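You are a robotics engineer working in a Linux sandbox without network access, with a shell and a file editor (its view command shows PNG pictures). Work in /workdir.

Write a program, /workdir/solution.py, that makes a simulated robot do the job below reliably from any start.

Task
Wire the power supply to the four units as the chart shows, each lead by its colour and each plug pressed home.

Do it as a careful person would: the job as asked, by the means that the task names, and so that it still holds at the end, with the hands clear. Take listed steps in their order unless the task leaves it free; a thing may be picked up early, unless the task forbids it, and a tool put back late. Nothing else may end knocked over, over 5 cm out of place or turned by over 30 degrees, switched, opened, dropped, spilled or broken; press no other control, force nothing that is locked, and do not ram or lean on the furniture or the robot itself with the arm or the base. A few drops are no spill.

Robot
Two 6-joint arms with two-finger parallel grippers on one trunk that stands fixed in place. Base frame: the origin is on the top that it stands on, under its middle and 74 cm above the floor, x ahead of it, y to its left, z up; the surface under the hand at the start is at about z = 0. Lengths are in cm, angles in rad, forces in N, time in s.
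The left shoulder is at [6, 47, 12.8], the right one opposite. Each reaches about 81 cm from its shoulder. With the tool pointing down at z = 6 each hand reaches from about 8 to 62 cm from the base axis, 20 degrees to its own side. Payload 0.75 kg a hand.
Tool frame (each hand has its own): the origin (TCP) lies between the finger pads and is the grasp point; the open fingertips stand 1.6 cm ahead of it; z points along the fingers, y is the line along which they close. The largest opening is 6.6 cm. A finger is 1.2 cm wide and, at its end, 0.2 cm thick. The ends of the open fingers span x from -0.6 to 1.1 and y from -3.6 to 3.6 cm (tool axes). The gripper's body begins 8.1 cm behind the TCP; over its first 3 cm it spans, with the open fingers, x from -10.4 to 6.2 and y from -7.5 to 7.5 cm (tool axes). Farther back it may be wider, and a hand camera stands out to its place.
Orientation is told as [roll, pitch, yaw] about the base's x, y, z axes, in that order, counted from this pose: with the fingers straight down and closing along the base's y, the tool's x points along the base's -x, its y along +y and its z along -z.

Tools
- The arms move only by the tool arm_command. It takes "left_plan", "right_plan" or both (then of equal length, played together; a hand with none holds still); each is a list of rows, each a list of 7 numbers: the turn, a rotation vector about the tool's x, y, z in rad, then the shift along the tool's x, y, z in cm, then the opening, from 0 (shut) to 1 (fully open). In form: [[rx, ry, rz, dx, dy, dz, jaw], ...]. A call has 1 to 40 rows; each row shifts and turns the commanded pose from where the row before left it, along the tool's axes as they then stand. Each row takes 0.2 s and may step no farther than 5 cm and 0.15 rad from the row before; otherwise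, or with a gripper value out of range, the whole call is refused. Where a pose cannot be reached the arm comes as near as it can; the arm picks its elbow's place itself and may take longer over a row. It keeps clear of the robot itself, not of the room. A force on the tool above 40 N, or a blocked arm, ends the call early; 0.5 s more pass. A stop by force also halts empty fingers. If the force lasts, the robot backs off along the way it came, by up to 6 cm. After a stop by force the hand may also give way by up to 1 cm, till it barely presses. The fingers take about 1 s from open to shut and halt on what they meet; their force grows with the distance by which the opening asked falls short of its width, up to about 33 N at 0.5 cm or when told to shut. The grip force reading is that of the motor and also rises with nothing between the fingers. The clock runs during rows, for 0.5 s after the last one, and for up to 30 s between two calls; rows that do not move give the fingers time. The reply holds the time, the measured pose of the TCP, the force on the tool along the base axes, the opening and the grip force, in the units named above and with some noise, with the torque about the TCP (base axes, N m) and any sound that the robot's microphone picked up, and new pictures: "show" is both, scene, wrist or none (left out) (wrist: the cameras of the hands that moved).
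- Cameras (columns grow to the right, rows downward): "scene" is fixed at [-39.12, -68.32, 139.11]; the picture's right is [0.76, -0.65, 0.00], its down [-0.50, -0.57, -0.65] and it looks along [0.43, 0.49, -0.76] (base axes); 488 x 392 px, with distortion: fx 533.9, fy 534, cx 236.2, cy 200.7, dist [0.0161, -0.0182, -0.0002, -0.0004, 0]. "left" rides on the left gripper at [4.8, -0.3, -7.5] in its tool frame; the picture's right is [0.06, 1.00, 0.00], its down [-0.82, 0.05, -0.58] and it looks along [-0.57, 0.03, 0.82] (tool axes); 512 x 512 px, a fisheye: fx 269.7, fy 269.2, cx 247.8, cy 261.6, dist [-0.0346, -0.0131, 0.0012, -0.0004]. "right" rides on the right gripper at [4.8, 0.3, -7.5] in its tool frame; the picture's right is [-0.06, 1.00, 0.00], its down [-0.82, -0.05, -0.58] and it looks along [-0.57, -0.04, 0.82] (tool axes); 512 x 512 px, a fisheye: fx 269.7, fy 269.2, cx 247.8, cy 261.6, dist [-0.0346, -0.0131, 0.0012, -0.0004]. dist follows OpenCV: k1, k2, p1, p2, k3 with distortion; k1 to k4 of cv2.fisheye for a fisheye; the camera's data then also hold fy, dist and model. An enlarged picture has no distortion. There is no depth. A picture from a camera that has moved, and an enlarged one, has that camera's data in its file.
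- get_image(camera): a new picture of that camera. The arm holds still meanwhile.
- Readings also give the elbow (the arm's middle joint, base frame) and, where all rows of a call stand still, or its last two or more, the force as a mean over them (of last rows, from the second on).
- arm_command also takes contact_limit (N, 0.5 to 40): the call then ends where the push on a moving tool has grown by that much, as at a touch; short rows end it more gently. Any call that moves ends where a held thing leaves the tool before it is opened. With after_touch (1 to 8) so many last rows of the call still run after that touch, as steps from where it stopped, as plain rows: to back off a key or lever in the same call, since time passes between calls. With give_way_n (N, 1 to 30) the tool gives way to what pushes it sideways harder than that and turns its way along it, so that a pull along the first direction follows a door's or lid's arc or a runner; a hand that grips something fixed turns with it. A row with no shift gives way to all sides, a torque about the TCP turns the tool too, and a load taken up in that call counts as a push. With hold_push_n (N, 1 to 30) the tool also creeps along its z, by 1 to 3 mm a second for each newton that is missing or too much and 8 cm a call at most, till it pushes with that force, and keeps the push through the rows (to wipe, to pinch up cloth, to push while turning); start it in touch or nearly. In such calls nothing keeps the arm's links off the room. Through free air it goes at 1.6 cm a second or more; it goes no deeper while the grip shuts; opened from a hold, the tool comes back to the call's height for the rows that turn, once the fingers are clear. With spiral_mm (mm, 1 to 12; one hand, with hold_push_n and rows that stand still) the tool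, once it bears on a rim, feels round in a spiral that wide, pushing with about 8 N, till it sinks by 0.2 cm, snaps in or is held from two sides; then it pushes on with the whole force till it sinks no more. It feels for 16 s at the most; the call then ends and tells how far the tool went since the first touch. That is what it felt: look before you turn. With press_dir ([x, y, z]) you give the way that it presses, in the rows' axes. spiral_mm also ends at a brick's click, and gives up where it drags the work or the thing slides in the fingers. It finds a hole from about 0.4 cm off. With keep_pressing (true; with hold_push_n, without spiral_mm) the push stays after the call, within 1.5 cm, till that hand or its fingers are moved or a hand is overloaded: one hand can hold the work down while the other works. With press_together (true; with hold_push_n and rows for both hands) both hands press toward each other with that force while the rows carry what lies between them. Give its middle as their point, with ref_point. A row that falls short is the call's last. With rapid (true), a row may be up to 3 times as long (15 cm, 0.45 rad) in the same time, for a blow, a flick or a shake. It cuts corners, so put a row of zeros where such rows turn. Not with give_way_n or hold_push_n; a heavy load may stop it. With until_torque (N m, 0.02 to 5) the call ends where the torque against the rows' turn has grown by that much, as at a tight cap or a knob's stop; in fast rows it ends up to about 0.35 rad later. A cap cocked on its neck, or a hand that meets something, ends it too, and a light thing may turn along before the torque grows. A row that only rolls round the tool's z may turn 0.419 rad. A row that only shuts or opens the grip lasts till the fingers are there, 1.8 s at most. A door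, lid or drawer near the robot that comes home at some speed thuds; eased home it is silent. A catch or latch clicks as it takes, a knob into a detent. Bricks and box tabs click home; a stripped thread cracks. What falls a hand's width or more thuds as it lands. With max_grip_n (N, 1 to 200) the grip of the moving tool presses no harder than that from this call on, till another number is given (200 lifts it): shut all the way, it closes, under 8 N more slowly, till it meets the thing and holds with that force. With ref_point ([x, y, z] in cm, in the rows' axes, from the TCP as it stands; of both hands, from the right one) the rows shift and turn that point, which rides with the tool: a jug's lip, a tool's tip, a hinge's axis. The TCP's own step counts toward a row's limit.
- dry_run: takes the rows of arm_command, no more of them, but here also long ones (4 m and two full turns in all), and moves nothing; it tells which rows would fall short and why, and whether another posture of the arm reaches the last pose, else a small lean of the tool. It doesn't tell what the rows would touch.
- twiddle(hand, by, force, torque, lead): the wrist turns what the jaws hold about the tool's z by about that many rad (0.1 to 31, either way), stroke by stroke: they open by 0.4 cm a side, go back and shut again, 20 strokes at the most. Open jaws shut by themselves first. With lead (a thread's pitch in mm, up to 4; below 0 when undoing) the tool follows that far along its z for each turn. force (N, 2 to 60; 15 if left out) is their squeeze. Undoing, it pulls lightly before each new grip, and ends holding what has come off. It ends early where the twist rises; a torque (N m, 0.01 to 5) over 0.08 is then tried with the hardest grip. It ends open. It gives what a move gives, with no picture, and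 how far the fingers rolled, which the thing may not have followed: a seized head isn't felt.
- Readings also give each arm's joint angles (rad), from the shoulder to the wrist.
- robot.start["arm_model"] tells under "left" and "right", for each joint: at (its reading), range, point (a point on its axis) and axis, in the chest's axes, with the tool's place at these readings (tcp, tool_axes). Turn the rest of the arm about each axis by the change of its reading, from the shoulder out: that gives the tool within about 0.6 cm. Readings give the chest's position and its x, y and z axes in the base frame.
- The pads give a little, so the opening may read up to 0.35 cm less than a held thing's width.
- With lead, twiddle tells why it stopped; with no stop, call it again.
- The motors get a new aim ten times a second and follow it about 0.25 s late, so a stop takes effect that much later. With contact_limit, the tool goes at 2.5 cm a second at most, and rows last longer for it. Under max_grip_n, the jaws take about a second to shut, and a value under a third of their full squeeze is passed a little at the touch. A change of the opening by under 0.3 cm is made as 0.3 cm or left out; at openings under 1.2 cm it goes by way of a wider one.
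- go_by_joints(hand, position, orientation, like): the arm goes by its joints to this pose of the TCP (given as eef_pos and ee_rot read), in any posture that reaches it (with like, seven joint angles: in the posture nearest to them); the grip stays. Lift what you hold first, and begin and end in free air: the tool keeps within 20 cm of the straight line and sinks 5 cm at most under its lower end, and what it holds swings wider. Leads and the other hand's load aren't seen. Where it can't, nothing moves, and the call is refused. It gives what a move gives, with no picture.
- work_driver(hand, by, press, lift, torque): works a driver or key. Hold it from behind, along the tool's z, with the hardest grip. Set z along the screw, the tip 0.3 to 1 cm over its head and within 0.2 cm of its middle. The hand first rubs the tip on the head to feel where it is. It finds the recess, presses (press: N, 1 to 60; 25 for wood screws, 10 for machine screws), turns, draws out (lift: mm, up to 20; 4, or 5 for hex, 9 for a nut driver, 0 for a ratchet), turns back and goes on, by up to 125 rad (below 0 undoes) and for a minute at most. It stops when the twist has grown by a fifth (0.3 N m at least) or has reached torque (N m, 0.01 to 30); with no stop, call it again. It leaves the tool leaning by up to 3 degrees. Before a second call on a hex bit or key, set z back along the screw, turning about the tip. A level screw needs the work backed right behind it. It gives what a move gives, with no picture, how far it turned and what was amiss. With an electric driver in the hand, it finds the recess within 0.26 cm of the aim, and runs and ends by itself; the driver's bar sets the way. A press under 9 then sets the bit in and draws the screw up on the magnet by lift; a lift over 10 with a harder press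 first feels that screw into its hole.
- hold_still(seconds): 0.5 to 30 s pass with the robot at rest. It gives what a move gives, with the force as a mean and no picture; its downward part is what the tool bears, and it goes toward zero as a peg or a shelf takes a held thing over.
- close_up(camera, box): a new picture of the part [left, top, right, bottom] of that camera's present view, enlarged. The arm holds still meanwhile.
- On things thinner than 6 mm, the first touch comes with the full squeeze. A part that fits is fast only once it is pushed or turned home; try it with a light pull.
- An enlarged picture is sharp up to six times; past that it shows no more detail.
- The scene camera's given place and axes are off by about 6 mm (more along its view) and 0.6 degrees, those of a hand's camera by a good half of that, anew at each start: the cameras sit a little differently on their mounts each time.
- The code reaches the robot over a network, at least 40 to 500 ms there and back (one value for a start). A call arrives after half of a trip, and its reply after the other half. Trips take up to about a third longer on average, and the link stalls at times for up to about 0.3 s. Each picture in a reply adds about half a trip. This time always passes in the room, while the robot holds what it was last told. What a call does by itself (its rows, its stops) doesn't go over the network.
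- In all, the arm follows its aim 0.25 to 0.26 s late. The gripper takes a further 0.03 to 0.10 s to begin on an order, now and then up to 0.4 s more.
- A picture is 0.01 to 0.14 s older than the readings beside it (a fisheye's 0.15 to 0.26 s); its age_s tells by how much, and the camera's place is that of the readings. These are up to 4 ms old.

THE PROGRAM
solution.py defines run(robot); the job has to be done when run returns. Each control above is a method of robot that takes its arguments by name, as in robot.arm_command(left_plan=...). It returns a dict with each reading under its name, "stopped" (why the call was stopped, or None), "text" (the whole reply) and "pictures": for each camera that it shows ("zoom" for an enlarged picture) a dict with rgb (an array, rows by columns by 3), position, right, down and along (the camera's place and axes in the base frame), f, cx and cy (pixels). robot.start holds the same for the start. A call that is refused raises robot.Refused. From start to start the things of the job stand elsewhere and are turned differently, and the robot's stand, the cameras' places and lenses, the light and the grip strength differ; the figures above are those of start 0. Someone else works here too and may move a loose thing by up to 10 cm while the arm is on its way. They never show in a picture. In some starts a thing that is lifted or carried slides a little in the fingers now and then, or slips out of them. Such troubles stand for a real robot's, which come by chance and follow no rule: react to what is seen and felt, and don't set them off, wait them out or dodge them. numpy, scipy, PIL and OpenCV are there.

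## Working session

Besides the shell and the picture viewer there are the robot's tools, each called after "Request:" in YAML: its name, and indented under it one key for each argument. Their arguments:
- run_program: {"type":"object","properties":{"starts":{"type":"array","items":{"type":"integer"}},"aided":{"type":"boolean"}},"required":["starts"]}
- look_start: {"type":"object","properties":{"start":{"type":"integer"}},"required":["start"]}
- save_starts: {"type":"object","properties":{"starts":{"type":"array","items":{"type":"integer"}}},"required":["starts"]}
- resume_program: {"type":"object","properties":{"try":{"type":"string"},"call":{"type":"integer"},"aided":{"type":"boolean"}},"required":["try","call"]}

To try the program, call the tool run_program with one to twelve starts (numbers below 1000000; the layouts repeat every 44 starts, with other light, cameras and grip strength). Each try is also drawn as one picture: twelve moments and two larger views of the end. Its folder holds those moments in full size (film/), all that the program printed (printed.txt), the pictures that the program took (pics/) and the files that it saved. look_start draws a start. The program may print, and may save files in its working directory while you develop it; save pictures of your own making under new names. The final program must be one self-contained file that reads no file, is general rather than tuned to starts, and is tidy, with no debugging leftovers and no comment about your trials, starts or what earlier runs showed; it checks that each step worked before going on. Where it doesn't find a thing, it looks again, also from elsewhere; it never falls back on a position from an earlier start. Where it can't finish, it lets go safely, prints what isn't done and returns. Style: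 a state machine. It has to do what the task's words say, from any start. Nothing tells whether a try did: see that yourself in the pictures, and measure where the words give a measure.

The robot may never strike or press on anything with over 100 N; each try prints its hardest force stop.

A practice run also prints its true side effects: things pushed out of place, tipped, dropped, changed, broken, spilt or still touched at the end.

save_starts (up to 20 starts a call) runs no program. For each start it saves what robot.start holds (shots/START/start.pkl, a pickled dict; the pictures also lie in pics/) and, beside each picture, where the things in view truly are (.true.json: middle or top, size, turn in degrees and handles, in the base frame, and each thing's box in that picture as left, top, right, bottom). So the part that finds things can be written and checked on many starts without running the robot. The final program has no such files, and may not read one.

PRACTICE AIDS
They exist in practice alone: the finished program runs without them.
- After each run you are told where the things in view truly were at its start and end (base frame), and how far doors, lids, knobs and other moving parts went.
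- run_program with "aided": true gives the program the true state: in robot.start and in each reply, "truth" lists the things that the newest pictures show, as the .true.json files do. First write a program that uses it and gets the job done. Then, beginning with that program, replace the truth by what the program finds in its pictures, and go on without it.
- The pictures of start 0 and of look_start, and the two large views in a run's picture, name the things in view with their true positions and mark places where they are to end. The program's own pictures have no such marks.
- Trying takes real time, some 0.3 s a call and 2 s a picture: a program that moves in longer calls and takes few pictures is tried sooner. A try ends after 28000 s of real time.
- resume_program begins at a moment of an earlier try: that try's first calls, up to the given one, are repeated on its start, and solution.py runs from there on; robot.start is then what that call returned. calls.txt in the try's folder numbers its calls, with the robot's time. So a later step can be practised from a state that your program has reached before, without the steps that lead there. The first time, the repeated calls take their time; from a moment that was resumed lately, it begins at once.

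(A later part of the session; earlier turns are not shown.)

View /workdir/start0/pics/000_scene.png

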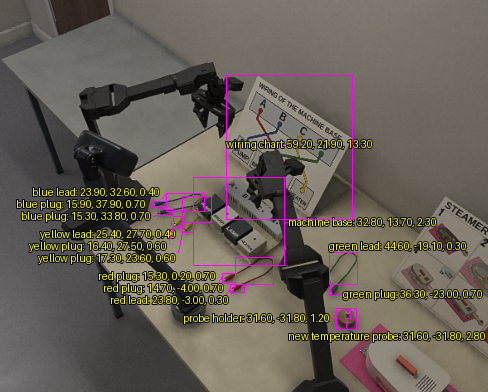

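```bash
cd /workdir && cut -c1-220 runs/016_start15/say.txt | head -150; ls runs/016_start15; cat runs/017_start15/say.txt | cut -c1-200
```

```text
[0] == find_base None t=0 wall=0
[0] == calibrate None t=0 wall=2
[3] look right marks 20 tool [30.75 -3.24 13.44] resid [0.01 0.   0.01]
[5] look right marks 26 tool [25.87  2.78 14.94] resid [-0.03  0.05  0.02]
[7] look right marks 25 tool [33.96 -2.44 15.23] resid [ 0.02  0.   -0.  ]
[9] look right marks 19 tool [28.63  3.54 16.38] resid [-0.04  0.01  0.02]
[12] look left marks 18 tool [29.65 16.77 16.65] resid [-0.03  0.    0.14]
[14] look left marks 27 tool [39.74 18.29 14.75] resid [-0.01  0.02 -0.01]
[16] look left marks 19 tool [32.9  12.06 16.9 ] resid [-0.06 -0.04 -0.  ]
[16] cal [ 0.74  0.86 -0.94 -1.33 -0.97 -0.32] [-0.5   0.07  1.19] [ 1.36  0.45 -0.53 -4.45 -0.5   4.7 ] [-0.19  0.19  0.23] [35.11 10.34 -1.66] [np.float64(0.11), np.float64(0.12)]
[16] == read_chart None t=49 wall=78
[18] look left marks 12 tool [36.26  8.41 27.52] resid [ 0.  0. -0.]
[20] look left marks 9 tool [40.98  6.77 25.35] resid [0.04 0.   0.01]
[20] chart [59.65 -0.05  0.  ] {'red': [0, 6], 'blue': [1, 4], 'yellow': [2, 7], 'green': [3, 5]}
[20] == survey None t=58 wall=91
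[23] look right marks 23 tool [ 25.6  -25.98  20.34] resid [ 0.09 -0.05  0.04]
[25] look right marks 13 tool [ 22.8  -11.24  23.57] resid [-0.03  0.    0.01]
[25]   note red ['[ 29.4  -11.95   0.64] ax[-0.8   0.6  -0.02] s0.98', '[31.95 -8.61  0.61] ax[-0.79  0.61 -0.02] s0.98'] 2 TRUE [31.6, -8.4, 0.7] y53 t90 [29.0, -11.8, 0.7] y53 t90
[25]   note green ['[ 18.95 -17.05   0.62] ax[-1.    0.01  0.  ] s0.98', '[ 18.95 -12.85   0.65] ax[-1.    0.    0.01] s0.97'] 2 TRUE [18.6, -12.8, 0.7] y90 t90 [18.6, -16.9, 0.7] y90 t90
[28] look left marks 6 tool [24.9  39.9  24.29] resid [-0.02  0.13 -0.02]
[30] look left marks 24 tool [29.57 25.07 21.52] resid [-0.  0. -0.]
[30]   note red ['[31.44 -7.11  1.67] ax[ 0.03 -0.72 -0.69] s0.87', '[ 29.4  -11.95   0.64] ax[-0.8   0.6  -0.02] s0.98'] 1 TRUE [31.6, -8.4, 0.7] y53 t90 [29.0, -11.8, 0.7] y53 t90
[30]   note blue ['[39.52 39.7   0.68] ax[-0.94 -0.33  0.07] s0.90', '[38.14 43.64  0.67] ax[-0.93 -0.34  0.12] s0.89'] 2 TRUE [37.4, 43.8, 0.7] y110 t90 [38.8, 39.9, 0.7] y110 t90
[30]   note yellow ['[33.46 32.52  0.7 ] ax[-0.99  0.15  0.01] s0.96', '[32.83 28.39  0.71] ax[-0.99  0.16  0.02] s0.95'] 2 TRUE [32.9, 32.7, 0.7] y81 t90 [32.2, 28.6, 0.7] y81 t90
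[30]   note green ['[ 18.95 -17.05   0.62] ax[-1.    0.01  0.  ] s0.98', '[ 18.95 -12.85   0.65] ax[-1.    0.    0.01] s0.97'] 0 TRUE [18.6, -12.8, 0.7] y90 t90 [18.6, -16.9, 0.7] y90 t90
[30] == choose_lead None t=84 wall=128
[30] == find_plugs yellow t=84 wall=128
[32] look left marks 18 tool [33.55 22.25 13.75] resid [-0.  0. -0.]
[34] look left marks 28 tool [33.56 32.92 14.87] resid [ 0.02  0.07 -0.01]
[34]   note red ['[31.44 -7.11  1.67] ax[ 0.03 -0.72 -0.69] s0.87', '[ 29.4  -11.95   0.64] ax[-0.8   0.6  -0.02] s0.98'] 0 TRUE [31.6, -8.4, 0.7] y53 t90 [29.0, -11.8, 0.7] y53 t90
[34]   note blue ['[39.55 39.72  0.53] ax[-0.94 -0.34  0.05] s0.97', '[38.13 43.68  0.51] ax[-0.93 -0.36  0.05] s0.95'] 2 TRUE [37.4, 43.8, 0.7] y110 t90 [38.8, 39.9, 0.7] y110 t90
[34]   note yellow ['[32.79 28.4   0.52] ax[-0.99  0.16  0.  ] s0.97', '[33.49 32.54  0.5 ] ax[-0.99  0.15  0.01] s0.96'] 2 TRUE [32.9, 32.7, 0.7] y81 t90 [32.2, 28.6, 0.7] y81 t90
[34]   note green ['[ 18.95 -17.05   0.62] ax[-1.    0.01  0.  ] s0.98', '[ 18.95 -12.85   0.65] ax[-1.    0.    0.01] s0.97'] 0 TRUE [18.6, -12.8, 0.7] y90 t90 [18.6, -16.9, 0.7] y90 t90
[34] == make_plan yellow t=92 wall=141
[34] plan left 52 cost 4.5 [33.49 32.54  0.5 ] HEATER
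[34] == pick yellow t=92 wall=142
[36]   loose [33.56 32.65  0.68] ax[-0.98  0.16  0.11] s0.97 inhand [0.15 0.23 8.18] F 0.1 TRUE [32.9, 32.7, 0.7] y81 t90 [32.2, 28.6, 0.7] y81 t90
[38]   loose [33.58 32.59  0.77] ax[-0.99  0.16  0.04] s0.97 inhand [ 0.29 -0.26  4.44] F 3.6 TRUE [32.9, 32.7, 0.7] y81 t90 [32.2, 28.6, 0.7] y81 t90
[43]   loose [33.53 32.61  0.63] ax[-0.99  0.16  0.05] s0.97 inhand [0.13 0.07 1.36] F -4.4 TRUE [32.9, 32.7, 0.7] y81 t90 [32.2, 28.6, 0.7] y81 t90
[44]     grip 0.0 1.14 [34.47 32.39  1.59]
[45]   picked 1.14 [0.13 0.07 1.36] ax[ 0.79 -0.    0.61] s0.97
[45] == carry yellow t=110 wall=171
[48]   landing [array([15.42, -3.19,  0.  ])]
[48] == insert yellow t=121 wall=207
[49] look left marks 4 tool [30.7   1.83 14.83] resid [ 0.01 -0.06  0.06]
[51] look left marks 6 tool [30.61  1.75 10.5 ] resid [-0.04  0.01  0.08]
[52]   held [0.13 0.02 1.31] ax[ 0.8 -0.   0.6] s0.93 change 0.08 world [30.28  0.85  9.6 ] ax[-0.    0.01 -1.  ] s0.93 TRUE [29.8, 0.8, 9.5] y-19 t2 [19.6, -9.6, 1.1] y117 t69
[53]     nudge [ 0.01  0.03 -1.12] tip [-0.11  0.03  1.42] F [ 1.4 -0.8  3.7] 1.14
[54]     nudge [ 0.09 -0.02 -0.62] tip [-0.09 -0.01  0.64] F [-1.2  1.2  2.7] 1.14
[55]     nudge [ 0.06  0.   -0.26] tip [0.09 0.03 0.46] F [ 1.4 -0.6  3.5] 1.14
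[56]     nudge [-0.07 -0.02 -0.19] tip [0.14 0.01 0.31] F [ 1.6 -0.9  4.2] 1.14
[57]     nudge [-0.11 -0.01 -0.08] tip [0.14 0.06 0.15] F [ 2.6 -1.2  3.6] 1.14
[58]     nudge [-0.1  -0.05  0.  ] tip [0.11 0.05 0.09] F [ 2.8 -0.8  2.7] 1.14
[59]     nudge [-0.07 -0.03 -0.4 ] tip [ 0.02 -0.   -0.11] F [-1.1  3.9  4.9] 1.14
[60]     nudge [-0.01  0.   -0.4 ] tip [-0.01 -0.05 -0.24] F [0.6 3.  9.1] 1.14
[61]     nudge [ 0.01  0.03 -0.4 ] tip [-0.06 -0.2  -0.34] F [-0.7  3.3 11.3] 1.14
[62]     nudge [ 0.03  0.12 -0.4 ] tip [-0.07 -0.25 -0.37] F [-2.1  4.8 13.2] 1.17
[63]     nudge [ 0.04  0.15 -0.4 ] tip [-0.11 -0.3  -0.35] F [ 0.9  1.4 15.7] 1.17
[64]     nudge [ 0.07  0.18 -0.4 ] tip [-0.12 -0.34 -0.36] F [ 0.1  2.4 18.2] 1.17
[64]   pressed 0.36
[64] == release yellow t=138 wall=258
[65]     relax [] [30.52  1.56  7.5 ] [ 1.  -0.3  2.3]
[66]     grip 2.6 2.55 [30.58  1.65  7.38]
[68] look left marks 8 tool [31.78  4.43 10.85] resid [-0.03 -0.02 -0.01]
[69]   inspect HEATER [30.38  0.89  6.75] ax[-0.01 -0.03 -1.  ] s0.97 depth 0.15 TRUE [29.8, 0.6, 6.6] y-12 t8 [19.8, -9.6, 0.7] y97 t90
[69] == choose_lead yellow t=143 wall=268
[69] == find_plugs yellow t=143 wall=268
[71] look left marks 0 tool [21.79  0.27 12.58] resid [-0.  0. -0.]
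[73] look left marks 7 tool [15.84  4.04 12.02] resid [-0.07 -0.02  0.1 ]
[73]   note red ['[ 29.29 -11.53   1.25] ax[-0.78  0.62  0.07] s0.95'] 1 TRUE [31.6, -8.4, 0.7] y53 t90 [29.0, -11.8, 0.7] y53 t90
[73]   note blue ['[39.55 39.72  0.53] ax[-0.94 -0.34  0.05] s0.97', '[38.13 43.68  0.51] ax[-0.93 -0.36  0.05] s0.95'] 0 TRUE [37.4, 43.8, 0.7] y110 t90 [38.8, 39.9, 0.7] y110 t90
[73]   note yellow ['[30.11  0.56  6.61] ax[ 0.16  0.08 -0.98] s0.96', '[20.11 -9.79  0.66] ax[-0.99 -0.06  0.1 ] s0.94'] 2 TRUE [29.7, 0.6, 6.6] y-12 t10 [19.8, -9.6, 0.7] y97 t90
[73]   note green ['[ 18.94 -13.43   0.34] ax[-0.91 -0.35 -0.23] s0.90', '[ 18.97 -17.8    0.32] ax[-0.79 -0.54 -0.29] s0.81'] 2 TRUE [18.6, -12.8, 0.7] y90 t90 [18.6, -16.9, 0.7] y90 t90
[75] look left marks 11 tool [25.18  2.99 16.1 ] resid [ 0. -0. -0.]
[77] look left marks 17 tool [19.06 -0.58 16.  ] resid [-0.08 -0.05  0.01]
[77]   note red ['[ 29.41 -11.91   0.76] ax[-0.79  0.61  0.07] s0.93', '[31.89 -8.46  0.5 ] ax[-0.71  0.54  0.45] s0.71'] 2 TRUE [31.6, -8.4, 0.7] y53 t90 [29.0, -11.8, 0.7] y53 t90
[77]   note blue ['[39.55 39.72  0.53] ax[-0.94 -0.34  0.05] s0.97', '[38.13 43.68  0.51] ax[-0.93 -0.36  0.05] s0.95'] 0 TRUE [37.4, 43.8, 0.7] y110 t90 [38.8, 39.9, 0.7] y110 t90
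[77]   note yellow ['[20.17 -9.42  1.03] ax[-0.99 -0.11  0.03] s0.98', '[30.18  0.48  6.68] ax[ 0.08  0.15 -0.99] s0.95'] 2 TRUE [29.7, 0.6, 6.6] y-12 t10 [19.8, -9.6, 0.7] y97 t90
[77]   note green ['[ 18.94 -12.62   0.93] ax[-0.98 -0.15 -0.16] s0.93', '[ 18.97 -16.76   0.95] ax[-1.    0.    0.01] s0.89'] 2 TRUE [18.6, -12.8, 0.7] y90 t90 [18.6, -16.9, 0.7] y90 t90
[77] == make_plan yellow t=160 wall=295
[77] plan left 52 cost 4.4 [30.18  0.48  6.68] HEATER
[77] == pick yellow t=160 wall=296
[79]   loose [30.27  0.7   6.72] ax[ 0.1   0.19 -0.98] s0.89 inhand [-0.02  0.06  7.98] F -1.0 TRUE [29.7, 0.6, 6.6] y-12 t10 [19.8, -9.6, 0.7] y97 t90
[81]   loose [30.23  0.7   6.75] ax[ 0.11  0.18 -0.98] s0.89 inhand [ 0.09 -0.06  4.36] F 3.2 TRUE [29.7, 0.6, 6.6] y-12 t10 [19.8, -9.6, 0.7] y97 t90
[86]   loose [30.16  0.53  6.63] ax[ 0.07  0.12 -0.99] s0.96 inhand [-0.28  0.17  1.22] F 1.5 TRUE [29.7, 0.6, 6.6] y-12 t10 [19.8, -9.6, 0.7] y97 t90
[89]   loose [30.12  0.52  6.6 ] ax[ 0.11  0.19 -0.97] s0.94 inhand [0.49 0.   1.17] F 4.7 TRUE [29.7, 0.6, 6.6] y-12 t10 [19.8, -9.6, 0.7] y97 t90
[90]     grip 0.0 1.14 [30.32  0.89  7.78]
[91]   picked 1.14 [0.49 0.   1.17] ax[ 0.83 -0.01  0.56] s0.94
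[91] == carry yellow t=182 wall=331
[94]   landing [array([15.41, -3.18,  0.  ])]
[94] == insert yellow t=190 wall=353
[95] look left marks 4 tool [30.6   1.58 14.85] resid [-0.01 -0.   -0.01]
[97] look left marks 0 tool [30.72  1.3  10.74] resid [0. 0. 0.]
[98]   held [0.5  0.03 1.13] ax[0.83 0.01 0.56] s0.96 change 0.07 world [30.41  0.71  9.7 ] ax[ 0.02 -0.02 -1.  ] s0.96 TRUE [30.0, 0.7, 9.7] y-13 t3 [19.1, -4.3, 1.0] y95 t72
[99]     nudge [-0.03  0.09 -1.28] tip [-0.02 -0.08  1.57] F [ 0.5 -1.1  3. ] 1.14
[100]     nudge [ 0.01  0.06 -0.73] tip [0.07 0.02 0.87] F [ 1.4 -0.5  3.3] 1.14
[101]     nudge [-0.06 -0.01 -0.43] tip [ 0.08 -0.02  0.47] F [ 0.7 -1.1  4.5] 1.14
[102]     nudge [-0.06  0.01 -0.2 ] tip [ 0.08 -0.02  0.22] F [ 2.1 -0.3  3.9] 1.14
[103]     nudge [-0.06  0.01 -0.01] tip [ 0.08 -0.02  0.22] F [ 0.5 -1.2  3.6] 1.14
[104]     nudge [-0.06  0.01 -0.05] tip [0.05 0.03 0.11] F [1.6 0.  4. ] 1.14
[105]     nudge [-0.03 -0.02 -0.4 ] tip [ 0.03  0.08 -0.08] F [ 1.2 -0.3  6.2] 1.14
[106]     nudge [-0.02 -0.05 -0.4 ] tip [ 0.03  0.07 -0.23] F [-1.1  2.9  8.6] 1.14
[107]     nudge [-0.02 -0.04 -0.4 ] tip [ 0.04  0.11 -0.38] F [-3.1  7.5 13.8] 1.14
[108]     nudge [-0.03 -0.06 -0.4 ] tip [ 0.    0.08 -0.45] F [-2.3  9.8 16. ] 1.14
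[109]     nudge [-0.   -0.05 -0.4 ] tip [-0.01  0.02 -0.47] F [-4.3 11.1 19.2] 1.17
[109]   pressed 0.47
[109] == release yellow t=207 wall=402
[110]     relax [] [30.76  1.49  7.45] [0.2 1.5 2.8]
[111]     grip 2.6 2.55 [30.79  1.6   7.26]
[113] look left marks 9 tool [32.38  4.37 10.26] resid [-0. -0. -0.]
[114]   inspect HEATER [30.59  1.12  6.48] ax[-0.09 -0.11 -0.99] s0.97 depth 0.39 TRUE [30.0, 0.9, 6.4] y-11 t2 [19.3, -4.4, 0.7] y70 t90
[114] == choose_lead yellow t=212 wall=415
[114] == find_plugs yellow t=212 wall=415
[116] look left marks 0 tool [21.87  0.38 12.56] resid [-0. -0. -0.]
[118] look left marks 7 tool [15.88  3.95 11.91] resid [-0.05 -0.02  0.06]
[118]   note red ['[ 29.35 -11.6    1.09] ax[-0.79  0.61  0.05] s0.95', '[31.31 -7.6   1.71] ax[ 0.37 -0.66 -0.66] s0.89'] 2 TRUE [31.6, -8.4, 0.7] y53 t90 [29.0, -11.8, 0.7] y53 t90
[118]   note blue ['[39.55 39.72  0.53] ax[-0.94 -0.34  0.05] s0.97', '[38.13 43.68  0.51] ax[-0.93 -0.36  0.05] s0.95'] 0 TRUE [37.4, 43.8, 0.7] y110 t90 [38.8, 39.9, 0.7] y110 t90
[118]   note yellow ['[15.93 -2.12  0.76] ax[-0.93  0.36  0.03] s0.97'] 1 TRUE [29.8, 0.8, 6.4] y-12 t5 [15.6, -2.1, 0.7] y70 t90
[118]   note green ['[ 18.94 -13.19   0.51] ax[-0.92 -0.33 -0.23] s0.92', '[ 18.97 -17.88   0.31] ax[-0.8  -0.54 -0.28] s0.85'] 2 TRUE [18.6, -12.8, 0.7] y90 t90 [18.6, -16.9, 0.7] y90 t90
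[118] == make_plan yellow t=220 wall=433
[118] plan right 58 cost 3.9 [15.93 -2.12  0.76] C
[118] == pick yellow t=220 wall=433
[121]   loose [16.   -2.41  1.21] ax[-0.94  0.35 -0.03] s0.97 inhand [0.21 0.01 8.13] F 1.4 TRUE [29.8, 0.8, 6.4] y-12 t5 [15.6, -2.1, 0.7] y70 t90
[123]   loose [15.89 -2.19  0.94] ax[-0.93  0.36 -0.05] s0.97 inhand [ 0.08 -0.47  4.55] F 4.8 TRUE [29.8, 0.8, 6.4] y-12 t5 [15.6, -2.1, 0.7] y70 t90
[128]   loose [15.84 -2.07  0.61] ax[-0.93  0.36 -0.02] s0.96 inhand [0.17 0.08 1.72] F 4.3 TRUE [29.8, 0.8, 6.4] y-12 t5 [15.6, -2.1, 0.7] y70 t90
[129]     grip 0.0 1.14 [16.59 -2.8   1.9 ]
[130]   picked 1.14 [0.17 0.08 1.72] ax[0.86 0.   0.51] s0.96
[130] == carry yellow t=242 wall=461
[131]   landing [array([15.93, -2.12,  0.76])]
[131] == insert yellow t=247 wall=481
[132] look right marks 16 tool [40.53  5.36 14.96] resid [-0.07 -0.01 -0.04]
[134] look right marks 16 tool [40.71  5.38 11.14] resid [-0.03  0.03  0.05]
[135]   held [0.18 0.02 1.66] ax[0.86 0.01 0.51] s0.86 change 0.06 world [40.22  6.64 10.16] ax[-0.    0.02 -1.  ] s0.86 TRUE [30.1, 0.9, 6.5] y-10 t4 [39.8, 6.7, 10.2] y-112 t0
[136]     nudge [-0.01 -0.01 -1.62] tip [ 0.31 -0.06  1.56] F [1.7 1.3 4.9] 1.14
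[137]     nudge [-0.23  0.05 -0.72] tip [ 0.05 -0.07  0.83] F [3.  1.4 4.7] 1.14
[138]     nudge [-0.03  0.05 -0.4 ] tip [-0.07  0.03  0.52] F [3.3 1.3 4. ] 1.14
[139]     nudge [ 0.05 -0.02 -0.24] tip [-0.08  0.04  0.2 ] F [-1.9 -1.4  3.8] 1.14
[140]     nudge [ 0.06 -0.03  0.  ] tip [-0.12 -0.    0.06] F [-6.3 -5.2  3.3] 1.14
[141]     nudge [0.09 0.   0.07] tip [-0.12 -0.01 -0.07] F [-12.8 -10.6   2.2] 1.14
[142]     nudge [ 0.07  0.   -0.4 ] tip [-0.09  0.01 -0.15] F [-12.   -9.2   4.9] 1.14
[143]     nudge [ 0.05 -0.01 -0.4 ] tip [-0.05  0.03 -0.29] F [-10.4 -10.1   6. ] 1.14
[144]     nudge [ 0.03 -0.02 -0.4 ] tip [-0.09  0.11 -0.38] F [-11.9 -11.6   8.8] 1.14
[145]     nudge [ 0.06 -0.07 -0.4 ] tip [-0.17  0.2  -0.48] F [-16.7 -15.4   9.5] 1.12
[146]     nudge [ 0.1  -0.12 -0.4 ] tip [-0.19  0.25 -0.48] F [-12.7 -12.   12.9] 1.12
[147]     nudge [ 0.11 -0.15 -0.4 ] tip [-0.23  0.35 -0.51] F [-16.2 -16.9  14.2] 1.12
[148]     nudge [ 0.14 -0.21 -0.4 ] tip [-0.23  0.38 -0.51] F [-5.6 -6.4 15.9] 1.14
[149]     nudge [ 0.14 -0.23 -0.4 ] tip [-0.23  0.4  -0.52] F [-3.4 -5.2 17.6] 1.14
[149]   pressed 0.52
[149] == release yellow t=268 wall=559
[150]     relax [] [40.56  5.65  7.36] [-11.6 -11.6   1.7]
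calls.txt
film
film.png
log.pkl
pics
printed.txt
say.txt
snaps.pkl
solution.py
[2] start [29.9, 0.9, 6.4] 0
[2] [-0.01  0.02 -0.12  0.    0.   -0.  ]
[3] [-0.04  0.08 -0.42] off [-0.   -0.01  0.  ] [-0.06  0.   -0.  ] F [-5.5 10.3 -0.3] 0.51
[4] [-0.04  0.09 -0.42] off [ 0.   -0.01 -0.  ] [ 0. -0.  0.] F [-8.2 15.1 -0.9] 0.51
[5] [-0.04  0.09 -0.42] off [-0.   -0.04 -0.  ] [0.11 0.06 0.01] F [-7.4 12.8 -0.3] 0.51
[6]    truth [29.9, 0.9, 6.4] 1
[7] [-0.04  0.11 -0.42] off [ 0.01 -0.1  -0.02] [-0.23 -0.   -0.12] F [ 5.9 -9.6 13. ] 0.51
[8] [-0.04  0.16 -0.42] off [ 0.01 -0.11 -0.02] [-0.29 -0.   -0.  ] F [ 3.4 -8.6 13. ] 0.51
[9] [-0.05  0.17 -0.42] off [-0.02 -0.06 -0.02] [-0.06 -0.11 -0.  ] F [ 1.2 -2.3 14.1] 0.51
[10]    truth [29.9, 0.9, 6.4] 1
[11] [-0.02  0.13 -0.42] off [-0.05 -0.04 -0.01] [-0.18 -0.11  0.1 ] F [  5.4 -10.1  20.6] 0.51
[12] [ 0.    0.12 -0.42] off [-0.08  0.13 -0.09] [0.45 0.06 0.12] F [-5.6  9.4 17.1] 0.51
[13] [ 0.06 -0.1   0.  ] off [-0.06  0.13 -0.32] [0.63 0.29 0.02] F [-4.9  7.9 15.1] 0.51
[14]    truth [29.9, 1.0, 6.0] 2
[15] [ 0.05 -0.11  0.  ] off [-0.03  0.02 -0.41] [ 0.35  0.29 -0.16] F [-1.5  1.8 18.5] 0.51
[16] [-0.02  0.06 -0.41] off [-0.02 -0.01 -0.42] [ 0.    0.12 -0.18] F [ 4.  -7.6 24.4] 0.51
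[17] [-0.02  0.09 -0.41] off [-0.04 -0.01 -0.42] [-0.28 -0.11 -0.15] F [ 1.  -3.9 26. ] 0.51
[18]    truth [29.9, 0.9, 6.0] 0
[19] [ 0.01  0.06 -0.24] off [-0.04 -0.02 -0.42] [-0.06 -0.06 -0.02] F [-6.8 12.6 22. ] 0.51
[20] [-0.01  0.1  -0.41] off [-0.05 -0.02 -0.42] [ 0.11  0.06 -0.01] F [-10.1  16.6  25.2] 0.51
[21] [ 0.02  0.06 -0.24] off [-0.05 -0.02 -0.42] [-0.    0.06 -0.01] F [-2.2  3.2 30.7] 0.51
[22]    truth [29.9, 0.9, 6.0] 0
[23] [ 0.02  0.06 -0.24] off [-0.05 -0.03 -0.42] [ 0.23  0.17 -0.  ] F [-10.9  17.9  29.2] 0.51
[24] [ 0.02  0.07 -0.24] off [-0.04 -0.04 -0.53] [ 0.11  0.06 -0.01] F [ 1.2 -3.5 38.1] 0.55
[25] [0.03 0.03 0.  ] off [-0.03 -0.05 -0.53] [ 0.11  0.06 -0.01] F [ 0.5 -3.3 38.2] 0.53
[26]    truth [29.9, 0.9, 6.0] 0
[27] [0.03 0.04 0.  ] off [-0.03 -0.05 -0.56] [ 0.11  0.06 -0.01] F [ 2.5 -7.8 38.7] 0.55
[28] [0.02 0.04 0.  ] off [-0.03 -0.04 -0.61] [ 0.06  0.06 -0.08] F [ 3.1 -8.4 37.7] 0.55
[29] [0.03 0.03 0.  ] off [-0.03 -0.04 -0.61] [ 0.06  0.06 -0.08] F [ 2.3 -7.7 36.2] 0.55
[30]    truth [29.9, 0.9, 6.0] 0
[31] [0.03 0.03 0.  ] off [-0.03 -0.04 -0.61] [ 0.06  0.06 -0.08] F [ 0.5 -2.8 35.6] 0.55
[32] end [29.9, 0.9, 6.0] 0
```

```bash
cd /workdir; for d in runs/008_* runs/007_*; do echo $d; ls -l --time-style=full-iso $d/pics | sed -n '2p;$p' | awk '{print $6,$7,$9}'; stat -c '%y %n' $d/film.png $d/calls.txt; done; cut -c1-200 runs/016_start15/say.txt | sed -n '150,230p'
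```

```text
runs/008_start1
1970-01-01 00:00:00.000000000 000_left.json
1970-01-01 00:00:00.000000000 006_zoom.png
1970-01-01 00:00:00.000000000 +0000 runs/008_start1/film.png
1970-01-01 00:00:00.000000000 +0000 runs/008_start1/calls.txt
runs/008_start11
1970-01-01 00:00:00.000000000 000_left.json
1970-01-01 00:00:00.000000000 006_zoom.png
1970-01-01 00:00:00.000000000 +0000 runs/008_start11/film.png
1970-01-01 00:00:00.000000000 +0000 runs/008_start11/calls.txt
runs/008_start15
1970-01-01 00:00:00.000000000 000_left.json
1970-01-01 00:00:00.000000000 006_zoom.png
1970-01-01 00:00:00.000000000 +0000 runs/008_start15/film.png
1970-01-01 00:00:00.000000000 +0000 runs/008_start15/calls.txt
runs/008_start2
1970-01-01 00:00:00.000000000 000_left.json
1970-01-01 00:00:00.000000000 006_zoom.png
1970-01-01 00:00:00.000000000 +0000 runs/008_start2/film.png
1970-01-01 00:00:00.000000000 +0000 runs/008_start2/calls.txt
runs/007_start10
1970-01-01 00:00:00.000000000 000_left.json
1970-01-01 00:00:00.000000000 058_right.png
1970-01-01 00:00:00.000000000 +0000 runs/007_start10/film.png
1970-01-01 00:00:00.000000000 +0000 runs/007_start10/calls.txt
runs/007_start12
1970-01-01 00:00:00.000000000 000_left.json
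1970-01-01 00:00:00.000000000 058_right.png
1970-01-01 00:00:00.000000000 +0000 runs/007_start12/film.png
1970-01-01 00:00:00.000000000 +0000 runs/007_start12/calls.txt
runs/007_start15
1970-01-01 00:00:00.000000000 000_left.json
1970-01-01 00:00:00.000000000 061_right.png
1970-01-01 00:00:00.000000000 +0000 runs/007_start15/film.png
1970-01-01 00:00:00.000000000 +0000 runs/007_start15/calls.txt
[150]     relax [] [40.56  5.65  7.36] [-11.6 -11.6   1.7]
[151]     grip 2.6 2.62 [40.62  5.78  7.57]
[153] look right marks 12 tool [42.05  2.73 10.06] resid [-0.04 -0.01 -0.02]
[154]   inspect C [40.51  6.35  6.62] ax[-0.13  0.1  -0.99] s0.77 depth 0.25 TRUE [30.1, 0.9, 6.5] y-10 t5 [40.0, 6.8, 6.6] y-119 t5
[154] == choose_lead yellow t=273 wall=588
[154] == find_plugs yellow t=273 wall=588
[156] look right marks 14 tool [21.86 -4.7  12.31] resid [-0.02  0.07  0.1 ]
[158] look right marks 7 tool [14.52 -4.09 13.84] resid [ 0.  0. -0.]
[158]   note red ['[31.48 -8.44  1.18] ax[-0.81  0.59  0.08] s0.93', '[ 28.86 -11.58   1.44] ax[-0.8   0.6   0.08] s0.93'] 2 TRUE [31.6, -8.4, 0.7] y53 t90 [29.0, -11.8, 0.7] y53 t90
[158]   note blue ['[39.55 39.72  0.53] ax[-0.94 -0.34  0.05] s0.97', '[38.13 43.68  0.51] ax[-0.93 -0.36  0.05] s0.95'] 0 TRUE [37.4, 43.8, 0.7] y110 t90 [38.8, 39.9, 0.7] y110 t90
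[158]   note yellow ['[31.85 -3.98  2.01] ax[ 0.04 -0.72 -0.69] s0.93'] 1 TRUE [31.8, -3.9, 1.7] y10 t45 [39.8, 6.5, 6.6] y-121 t4
[158]   note green ['[ 18.91 -12.77   0.84] ax[-0.99 -0.01 -0.13] s0.97', '[ 18.88 -16.93   0.81] ax[-1.   -0.04 -0.08] s0.97'] 2 TRUE [18.6, -12.8, 0.7] y90 t90 [18.6, -16.9, 0.7] y90 t90
[160] look right marks 20 tool [29.34 -5.01 15.6 ] resid [0.05 0.02 0.02]
[162] look right marks 15 tool [35.76 -9.56 14.54] resid [ 0.07 -0.03 -0.08]
[162]   note red ['[ 29.31 -11.92   0.56] ax[-0.79  0.61  0.04] s0.98', '[31.87 -8.58  0.58] ax[-0.8   0.6   0.05] s0.98'] 2 TRUE [31.6, -8.4, 0.7] y53 t90 [29.0, -11.8, 0.7] y53 t90
[162]   note blue ['[60.4  24.97  0.88] ax[-0.59 -0.8   0.03] s0.88', '[39.55 39.72  0.53] ax[-0.94 -0.34  0.05] s0.97'] 1 TRUE [37.4, 43.8, 0.7] y110 t90 [38.8, 39.9, 0.7] y110 t90
[162]   note yellow ['[40.5   6.74  5.94] ax[ 0.06  0.11 -0.99] s0.97'] 1 TRUE [31.8, -3.9, 1.7] y10 t45 [39.8, 6.5, 6.6] y-121 t4
[162]   note green ['[ 18.76 -12.86   0.52] ax[-1.    0.01  0.01] s0.97', '[ 18.75 -17.11   0.47] ax[-1.    0.02  0.04] s0.95'] 2 TRUE [18.6, -12.8, 0.7] y90 t90 [18.6, -16.9, 0.7] y90 t90
[165] look left marks 24 tool [37.2  12.93 19.29] resid [ 0.01  0.05 -0.03]
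[167] look left marks 23 tool [44.06 12.54 19.35] resid [ 0.02  0.01 -0.08]
[167]   note red ['[31.96 -8.61  0.64] ax[-0.76  0.64  0.07] s0.97', '[ 29.38 -11.93   0.65] ax[-0.67  0.72  0.16] s0.95'] 2 TRUE [31.6, -8.4, 0.7] y53 t90 [29.0, -11.8, 0.7] y53 t90
[167]   note blue ['[39.55 39.72  0.53] ax[-0.94 -0.34  0.05] s0.97'] 0 TRUE [37.4, 43.8, 0.7] y110 t90 [38.8, 39.9, 0.7] y110 t90
[167]   note yellow ['[40.21  6.41  6.5 ] ax[ 0.01  0.06 -1.  ] s0.97'] 1 TRUE [31.8, -3.9, 1.7] y10 t45 [39.8, 6.5, 6.6] y-121 t4
[167]   note green ['[ 18.69 -17.13   0.64] ax[-0.8  -0.5  -0.34] s0.79', '[ 18.76 -12.85   0.7 ] ax[-0.82 -0.45 -0.35] s0.77'] 2 TRUE [18.6, -12.8, 0.7] y90 t90 [18.6, -16.9, 0.7] y90 t90
[167] == make_plan yellow t=309 wall=669
[167] plan left 52 cost 2.2 [40.21  6.41  6.5 ] C
[167] == pick yellow t=309 wall=669
[169]   loose [40.17  6.39  6.45] ax[ 0.06  0.27 -0.96] s0.88 inhand [-0.45  0.02  7.6 ] F -2.4 TRUE [31.8, -3.9, 1.7] y10 t45 [39.8, 6.5, 6.6] y-121 t4
[171]   loose [40.09  6.17  6.37] ax[ 0.05  0.3  -0.95] s0.89 inhand [ 0.33 -0.06  5.27] F -0.1 TRUE [31.8, -3.9, 1.7] y10 t45 [39.8, 6.5, 6.6] y-121 t4
[176]   loose [40.1   6.26  6.39] ax[ 0.06  0.3  -0.95] s0.91 inhand [ 0.17 -0.    1.07] F 2.3 TRUE [31.8, -3.9, 1.7] y10 t45 [39.8, 6.5, 6.6] y-121 t4
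[177]     grip 0.0 1.14 [40.28  6.63  7.42]
[178]   picked 1.14 [ 0.17 -0.    1.07] ax[0.78 0.   0.62] s0.91
[178] == carry yellow t=328 wall=708
[179]   landing [array([40.21,  6.41,  6.5 ])]
[179] == insert yellow t=331 wall=718
[180] look left marks 13 tool [40.6   7.33 14.46] resid [ 0.01  0.03 -0.04]
[182] look left marks 15 tool [40.69  7.09 10.75] resid [-0.02  0.01 -0.05]
[183]   held [ 0.15 -0.    0.99] ax[0.79 0.01 0.61] s0.89 change 0.11 world [40.35  6.5  10.02] ax[ 0.02  0.01 -1.  ] s0.89 TRUE [35.9, -4.7, 1.3] y9 t61 [40.0, 6.8, 10.1] y-137 t13
[184]     nudge [-0.11  0.07 -1.61] tip [ 0.15 -0.14  1.62] F [ 1.2 -0.1  4. ] 1.17
[185]     nudge [-0.12  0.1  -0.76] tip [-0.09  0.    0.82] F [ 0.7 -0.9  3.7] 1.17
[186]     nudge [ 0.07 -0.   -0.39] tip [-0.01  0.06  0.47] F [ 2.2 -0.6  3.9] 1.17
[187]     nudge [ 0.01 -0.05 -0.2 ] tip [0.02 0.09 0.19] F [ 2.1 -0.4  4.2] 1.17
[188]     nudge [-0.01 -0.07  0.01] tip [0.05 0.08 0.1 ] F [ 1.4 -1.   3.2] 1.17
[189]     nudge [-0.04 -0.06  0.04] tip [0.05 0.08 0.06] F [-1.2  1.   3.2] 1.17
[190]     nudge [-0.03 -0.05 -0.4 ] tip [ 0.08  0.02 -0.01] F [-4.1  3.3  5.6] 1.17
[191]     nudge [-0.05 -0.01 -0.4 ] tip [ 0.09  0.01 -0.01] F [-4.4  6.5 10.6] 1.17
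[192]     nudge [-0.06 -0.   -0.4 ] tip [ 0.1   0.01 -0.02] F [-2.8  7.5 14.8] 1.17
[193]     nudge [-0.06 -0.01 -0.4 ] tip [ 0.07  0.04 -0.01] F [-0.9  8.3 19.3] 1.17
[193]   pressed 0.01
[194]     relax [] [40.68  7.25  7.51] [-4.6  2.4  2.9]
[195]     feel ['the left tool went since the first touch: [0.12, 0.22, -0.27]'] [40.39  6.85  4.22]
[196]     relax ["stopped in row 2 (left hand): the force on the tool changed by as much as was asked; the commanded pose now lies on the row's line, as far along as the tool got"] [40.82  7.5   7.21]
[199] look left marks 15 tool [40.57  7.29 10.25] resid [-0.02  0.   -0.  ]
[200]   held [0.18 0.   0.92] ax[ 0.79 -0.01  0.61] s0.89 change 0.07 world [40.26  6.75  9.55] ax[-0.03  0.01 -1.  ] s0.89 TRUE [35.8, -4.8, 1.2] y14 t62 [39.9, 6.9, 9.6] y-135 t12
[201]     nudge [-0.04 -0.14 -1.19] tip [ 0.38 -0.19  2.52] F [ 8.2 -3.8  1. ] 1.17
[202]     nudge [-0.28  0.14 -1.44] tip [0.07 0.07 1.43] F [ 3.7 -1.5  2.1] 1.17
[203]     nudge [-0.05 -0.05 -0.85] tip [0.14 0.03 0.75] F [1.7 0.3 3.3] 1.17
[204]     nudge [-0.11 -0.02 -0.41] tip [ 0.01 -0.03  0.34] F [ 1.5 -0.6  3.3] 1.17
[205]     nudge [-0.    0.02 -0.4 ] tip [-0.01 -0.06  0.1 ] F [ 2.6 -0.2  3.7] 1.17
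[206]     nudge [ 0.01  0.04 -0.4 ] tip [ 0.03 -0.14 -0.04] F [-1.1  1.9  6.1] 1.14
[207]     nudge [-0.02  0.08 -0.4 ] tip [ 0.06 -0.16 -0.04] F [ 4.9 -1.5  9.1] 1.14
[208]     nudge [-0.03  0.09 -0.4 ] tip [ 0.05 -0.16 -0.05] F [ 2.2  0.9 13.8] 1.14
[209]     nudge [-0.03  0.1  -0.4 ] tip [ 0.04 -0.16 -0.05] F [ 4.5  1.3 16. ] 1.14
[210]     nudge [-0.03  0.1  -0.4 ] tip [ 0.04 -0.16 -0.05] F [-1.7  4.3 19.3] 1.14
[210]   pressed 0.05
[211]     relax ["stopped in row 2 (left hand): the force on the tool changed by as much as was asked; the commanded pose now lies on the row's line, as far along as the tool got"] [40.47  7.09  7.5 ]
[212]     feel ['the left tool went since the first touch: [0.01, 0.08, -0.02]'] [40.48  6.28  4.52]
[213]     relax ["stopped in row 2 (left hand): the force on the tool changed by as much as was asked; the commanded pose now lies on the row's line, as far along as the tool got"] [40.62  7.05  7.46]
[216] look left marks 14 tool [40.78  7.11 11.64] resid [-0.02 -0.04 -0.02]
[217]   held [0.19 0.01 0.88] ax[ 0.79 -0.01  0.62] s0.94 change 0.03 world [40.52  6.58 10.96] ax[ 0.02 -0.03 -1.  ] s0.94 TRUE [35.9, -4.8, 1.2] y9 t62 [40.1, 6.8, 11.0] y-135 t12
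[218]     nudge [-0.23 -0.06 -2.32] tip [0.33 0.05 2.01] F [-4.6  2.4  2.4] 1.14
[219]     nudge [-0.25 -0.04 -1.05] tip [0.05 0.01 1.04] F [ 2.5 -0.9  3.5] 1.14
[220]     nudge [-0.04 -0.   -0.55] tip [ 0.06 -0.05  0.59] F [ 2.4 -0.6  4.1] 1.14
[221]     nudge [-0.05  0.04 -0.29] tip [-0.01 -0.02  0.37] F [1.5 0.3 4.9] 1.14
[222]     nudge [ 0.01  0.01 -0.4 ] tip [-0.07 -0.01  0.03] F [-1.9  1.7  5.4] 1.14
[223]     nudge [ 0.04  0.01 -0.4 ] tip [ 0.05 -0.13  0.01] F [-4.5  5.5  9.1] 1.14
[224]     nudge [-0.03  0.08 -0.4 ] tip [ 0.07 -0.25 -0.  ] F [ 0.4  3.4 12.1] 1.14
[225]     nudge [-0.04  0.15 -0.4 ] tip [ 0.08 -0.27 -0.  ] F [ 1.9  2.4 14.7] 1.14
[226]     nudge [-0.05  0.16 -0.4 ] tip [ 0.08 -0.27 -0.01] F [ 3.7  1.2 20.1] 1.14
[226]   pressed 0.01
[227]     relax ["stopped in row 2 (left hand): the force on the tool changed by as much as was asked; the commanded pose now lies on the row's line, as far along as the tool got"] [40.58  6.86  7.51]
```

```bash
cd /workdir && cat dev/t_sharp.py dev/t_tac.py; cat runs/016_start15/printed.txt | head -40
```

```text
exec(open('/workdir/dev/load.py').read())
import re
f=sys.argv[1]
first,log=load_run(f); cell=Cell(Fake(first))
cell.calibration.x=pickle.load(open(f'/workdir/runs/{f}/snaps.pkl','rb'))[-1]['x']
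colour=None
for l in open(f'/workdir/runs/{f}/say.txt'):
    m=re.match(r'\[\d+\] == \w+ (\w+)',l)
    if m: colour=m[1]
    m=re.match(r'\[(\d+)\]\s+(held|loose|inspect \w+) \[(.*?)\] ax\[(.*?)\].*TRUE(.*)',l)
    if not m or log[int(m[1])-1][0]!='close_up': continue
    i=int(m[1]); n,kw,r=log[i-1]; side=kw['camera']; arm=cell.arms[side]; cell.reply=log[i-3][2]
    wide=cell._hand_view(arm,log[i-2][2]['pictures'][side]); z=cell._hand_view(arm,r['pictures']['zoom'],wide.light)
    g=Plug([float(v) for v in m[3].split()],[float(v) for v in m[4].split()])
    if m[2]=='held': g=g.moved(arm.tool())
    F=PlugFinder([z],colour,cell.calibration.base()); t=time.time()
    a=F.fit(Guesses([g],.5,.1)); b=F.sharpen(a)
    tl=lambda p:f'{np.degrees(angle_between(p.axis,-UP)):.1f}'
    print(i,m[2],'colour',a.centre,tl(a),round(a.score,2),'edges',b.centre,b.axis,tl(b),'dtip',b.tip-g.tip,m[5],round(time.time()-t,2))
exec(open('/workdir/dev/t_feas.py').read().split("if __name__")[0])
rng=np.random.default_rng(0)
def desc(p): return f"{p.side[0].upper()} {np.degrees(p.grasp.angle):.0f} c{p.cost:.1f} "+(SOCKET_NAMES[p.socket] if p.socket is not None else f"relay {p.plug.centre[:2].round()}>{p.spot.centre[:2].round()}")
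for s in map(int,sys.argv[1:]):
    cell=world(s); room=cell.room; t0=time.time(); print('start',s,cell.calibration.x[24:])
    for c,socks in WIRING.items():
        line=[]
        for k in range(6):
            if all(n in room.seated for n in socks): break
            T=Tactics(room,c,socks); plans=T.direct_plans() or T.relay_plans()
            if not plans: line.append('STUCK'); break
            p=min(plans,key=lambda p:p.cost); line.append(desc(p)); P=Planner(T.cleared,T.kinematics[p.side])
            held=p.plug.moved(p.grasp.pose.inverse()); up=p.grasp.pose.shifted(4*UP)
            if p.socket is None:
                room.loose[c]=[p.spot if x is p.plug else x for x in room.loose[c]]; continue
            d=T.delivery(p.side,held,p.socket,T.aside(p.plug,p.grasp.pose))
            if d.hang is not None:
                ok=P.route(up,d.hang.shifted(HANG_HEIGHT*UP),1.2,held,heights=(HANG_HEIGHT,)) is not None
                ok2=P.route(d.hang.shifted(TOUCHDOWN_HEIGHT*UP),d.seat.shifted(7.5*UP),1.2,held) is not None
                out=d.landing-room.socket(p.socket); hd=np.arctan2(out[1],out[0])+rng.normal()*.5
                room.loose[c]=[Plug(d.landing+[*rng.normal(size=2)*1.5,.633],level(hd))]; line[-1]+=f' land{d.landing[:2].round()}'+('' if ok and ok2 else f' NOROUTE{ok,ok2}')
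            else:
                ok=P.route(up,d.seat.shifted(7.5*UP),1.2,held,anchor=room.home(sum(socks)-p.socket).at(RELIEF_END)) is not None
                room.loose[c]=[]; line[-1]+='' if ok else ' NOROUTE'
            room.seated[p.socket]=c
        print('  ',c,' | '.join(line))
    print('   %.0f s'%(time.time()-t0))
RELEASE: the yellow plug is not home in socket HEATER
RELEASE: the yellow plug is not home in socket C
INSERT: the yellow plug does not go into socket C
MAKE_PLAN: the yellow plug is out of the hands' reach
MAKE_PLAN: the yellow plug is out of the hands' reach
RELEASE: the blue plug is not home in socket PUMP
RELEASE: the blue plug is not home in socket PUMP
```

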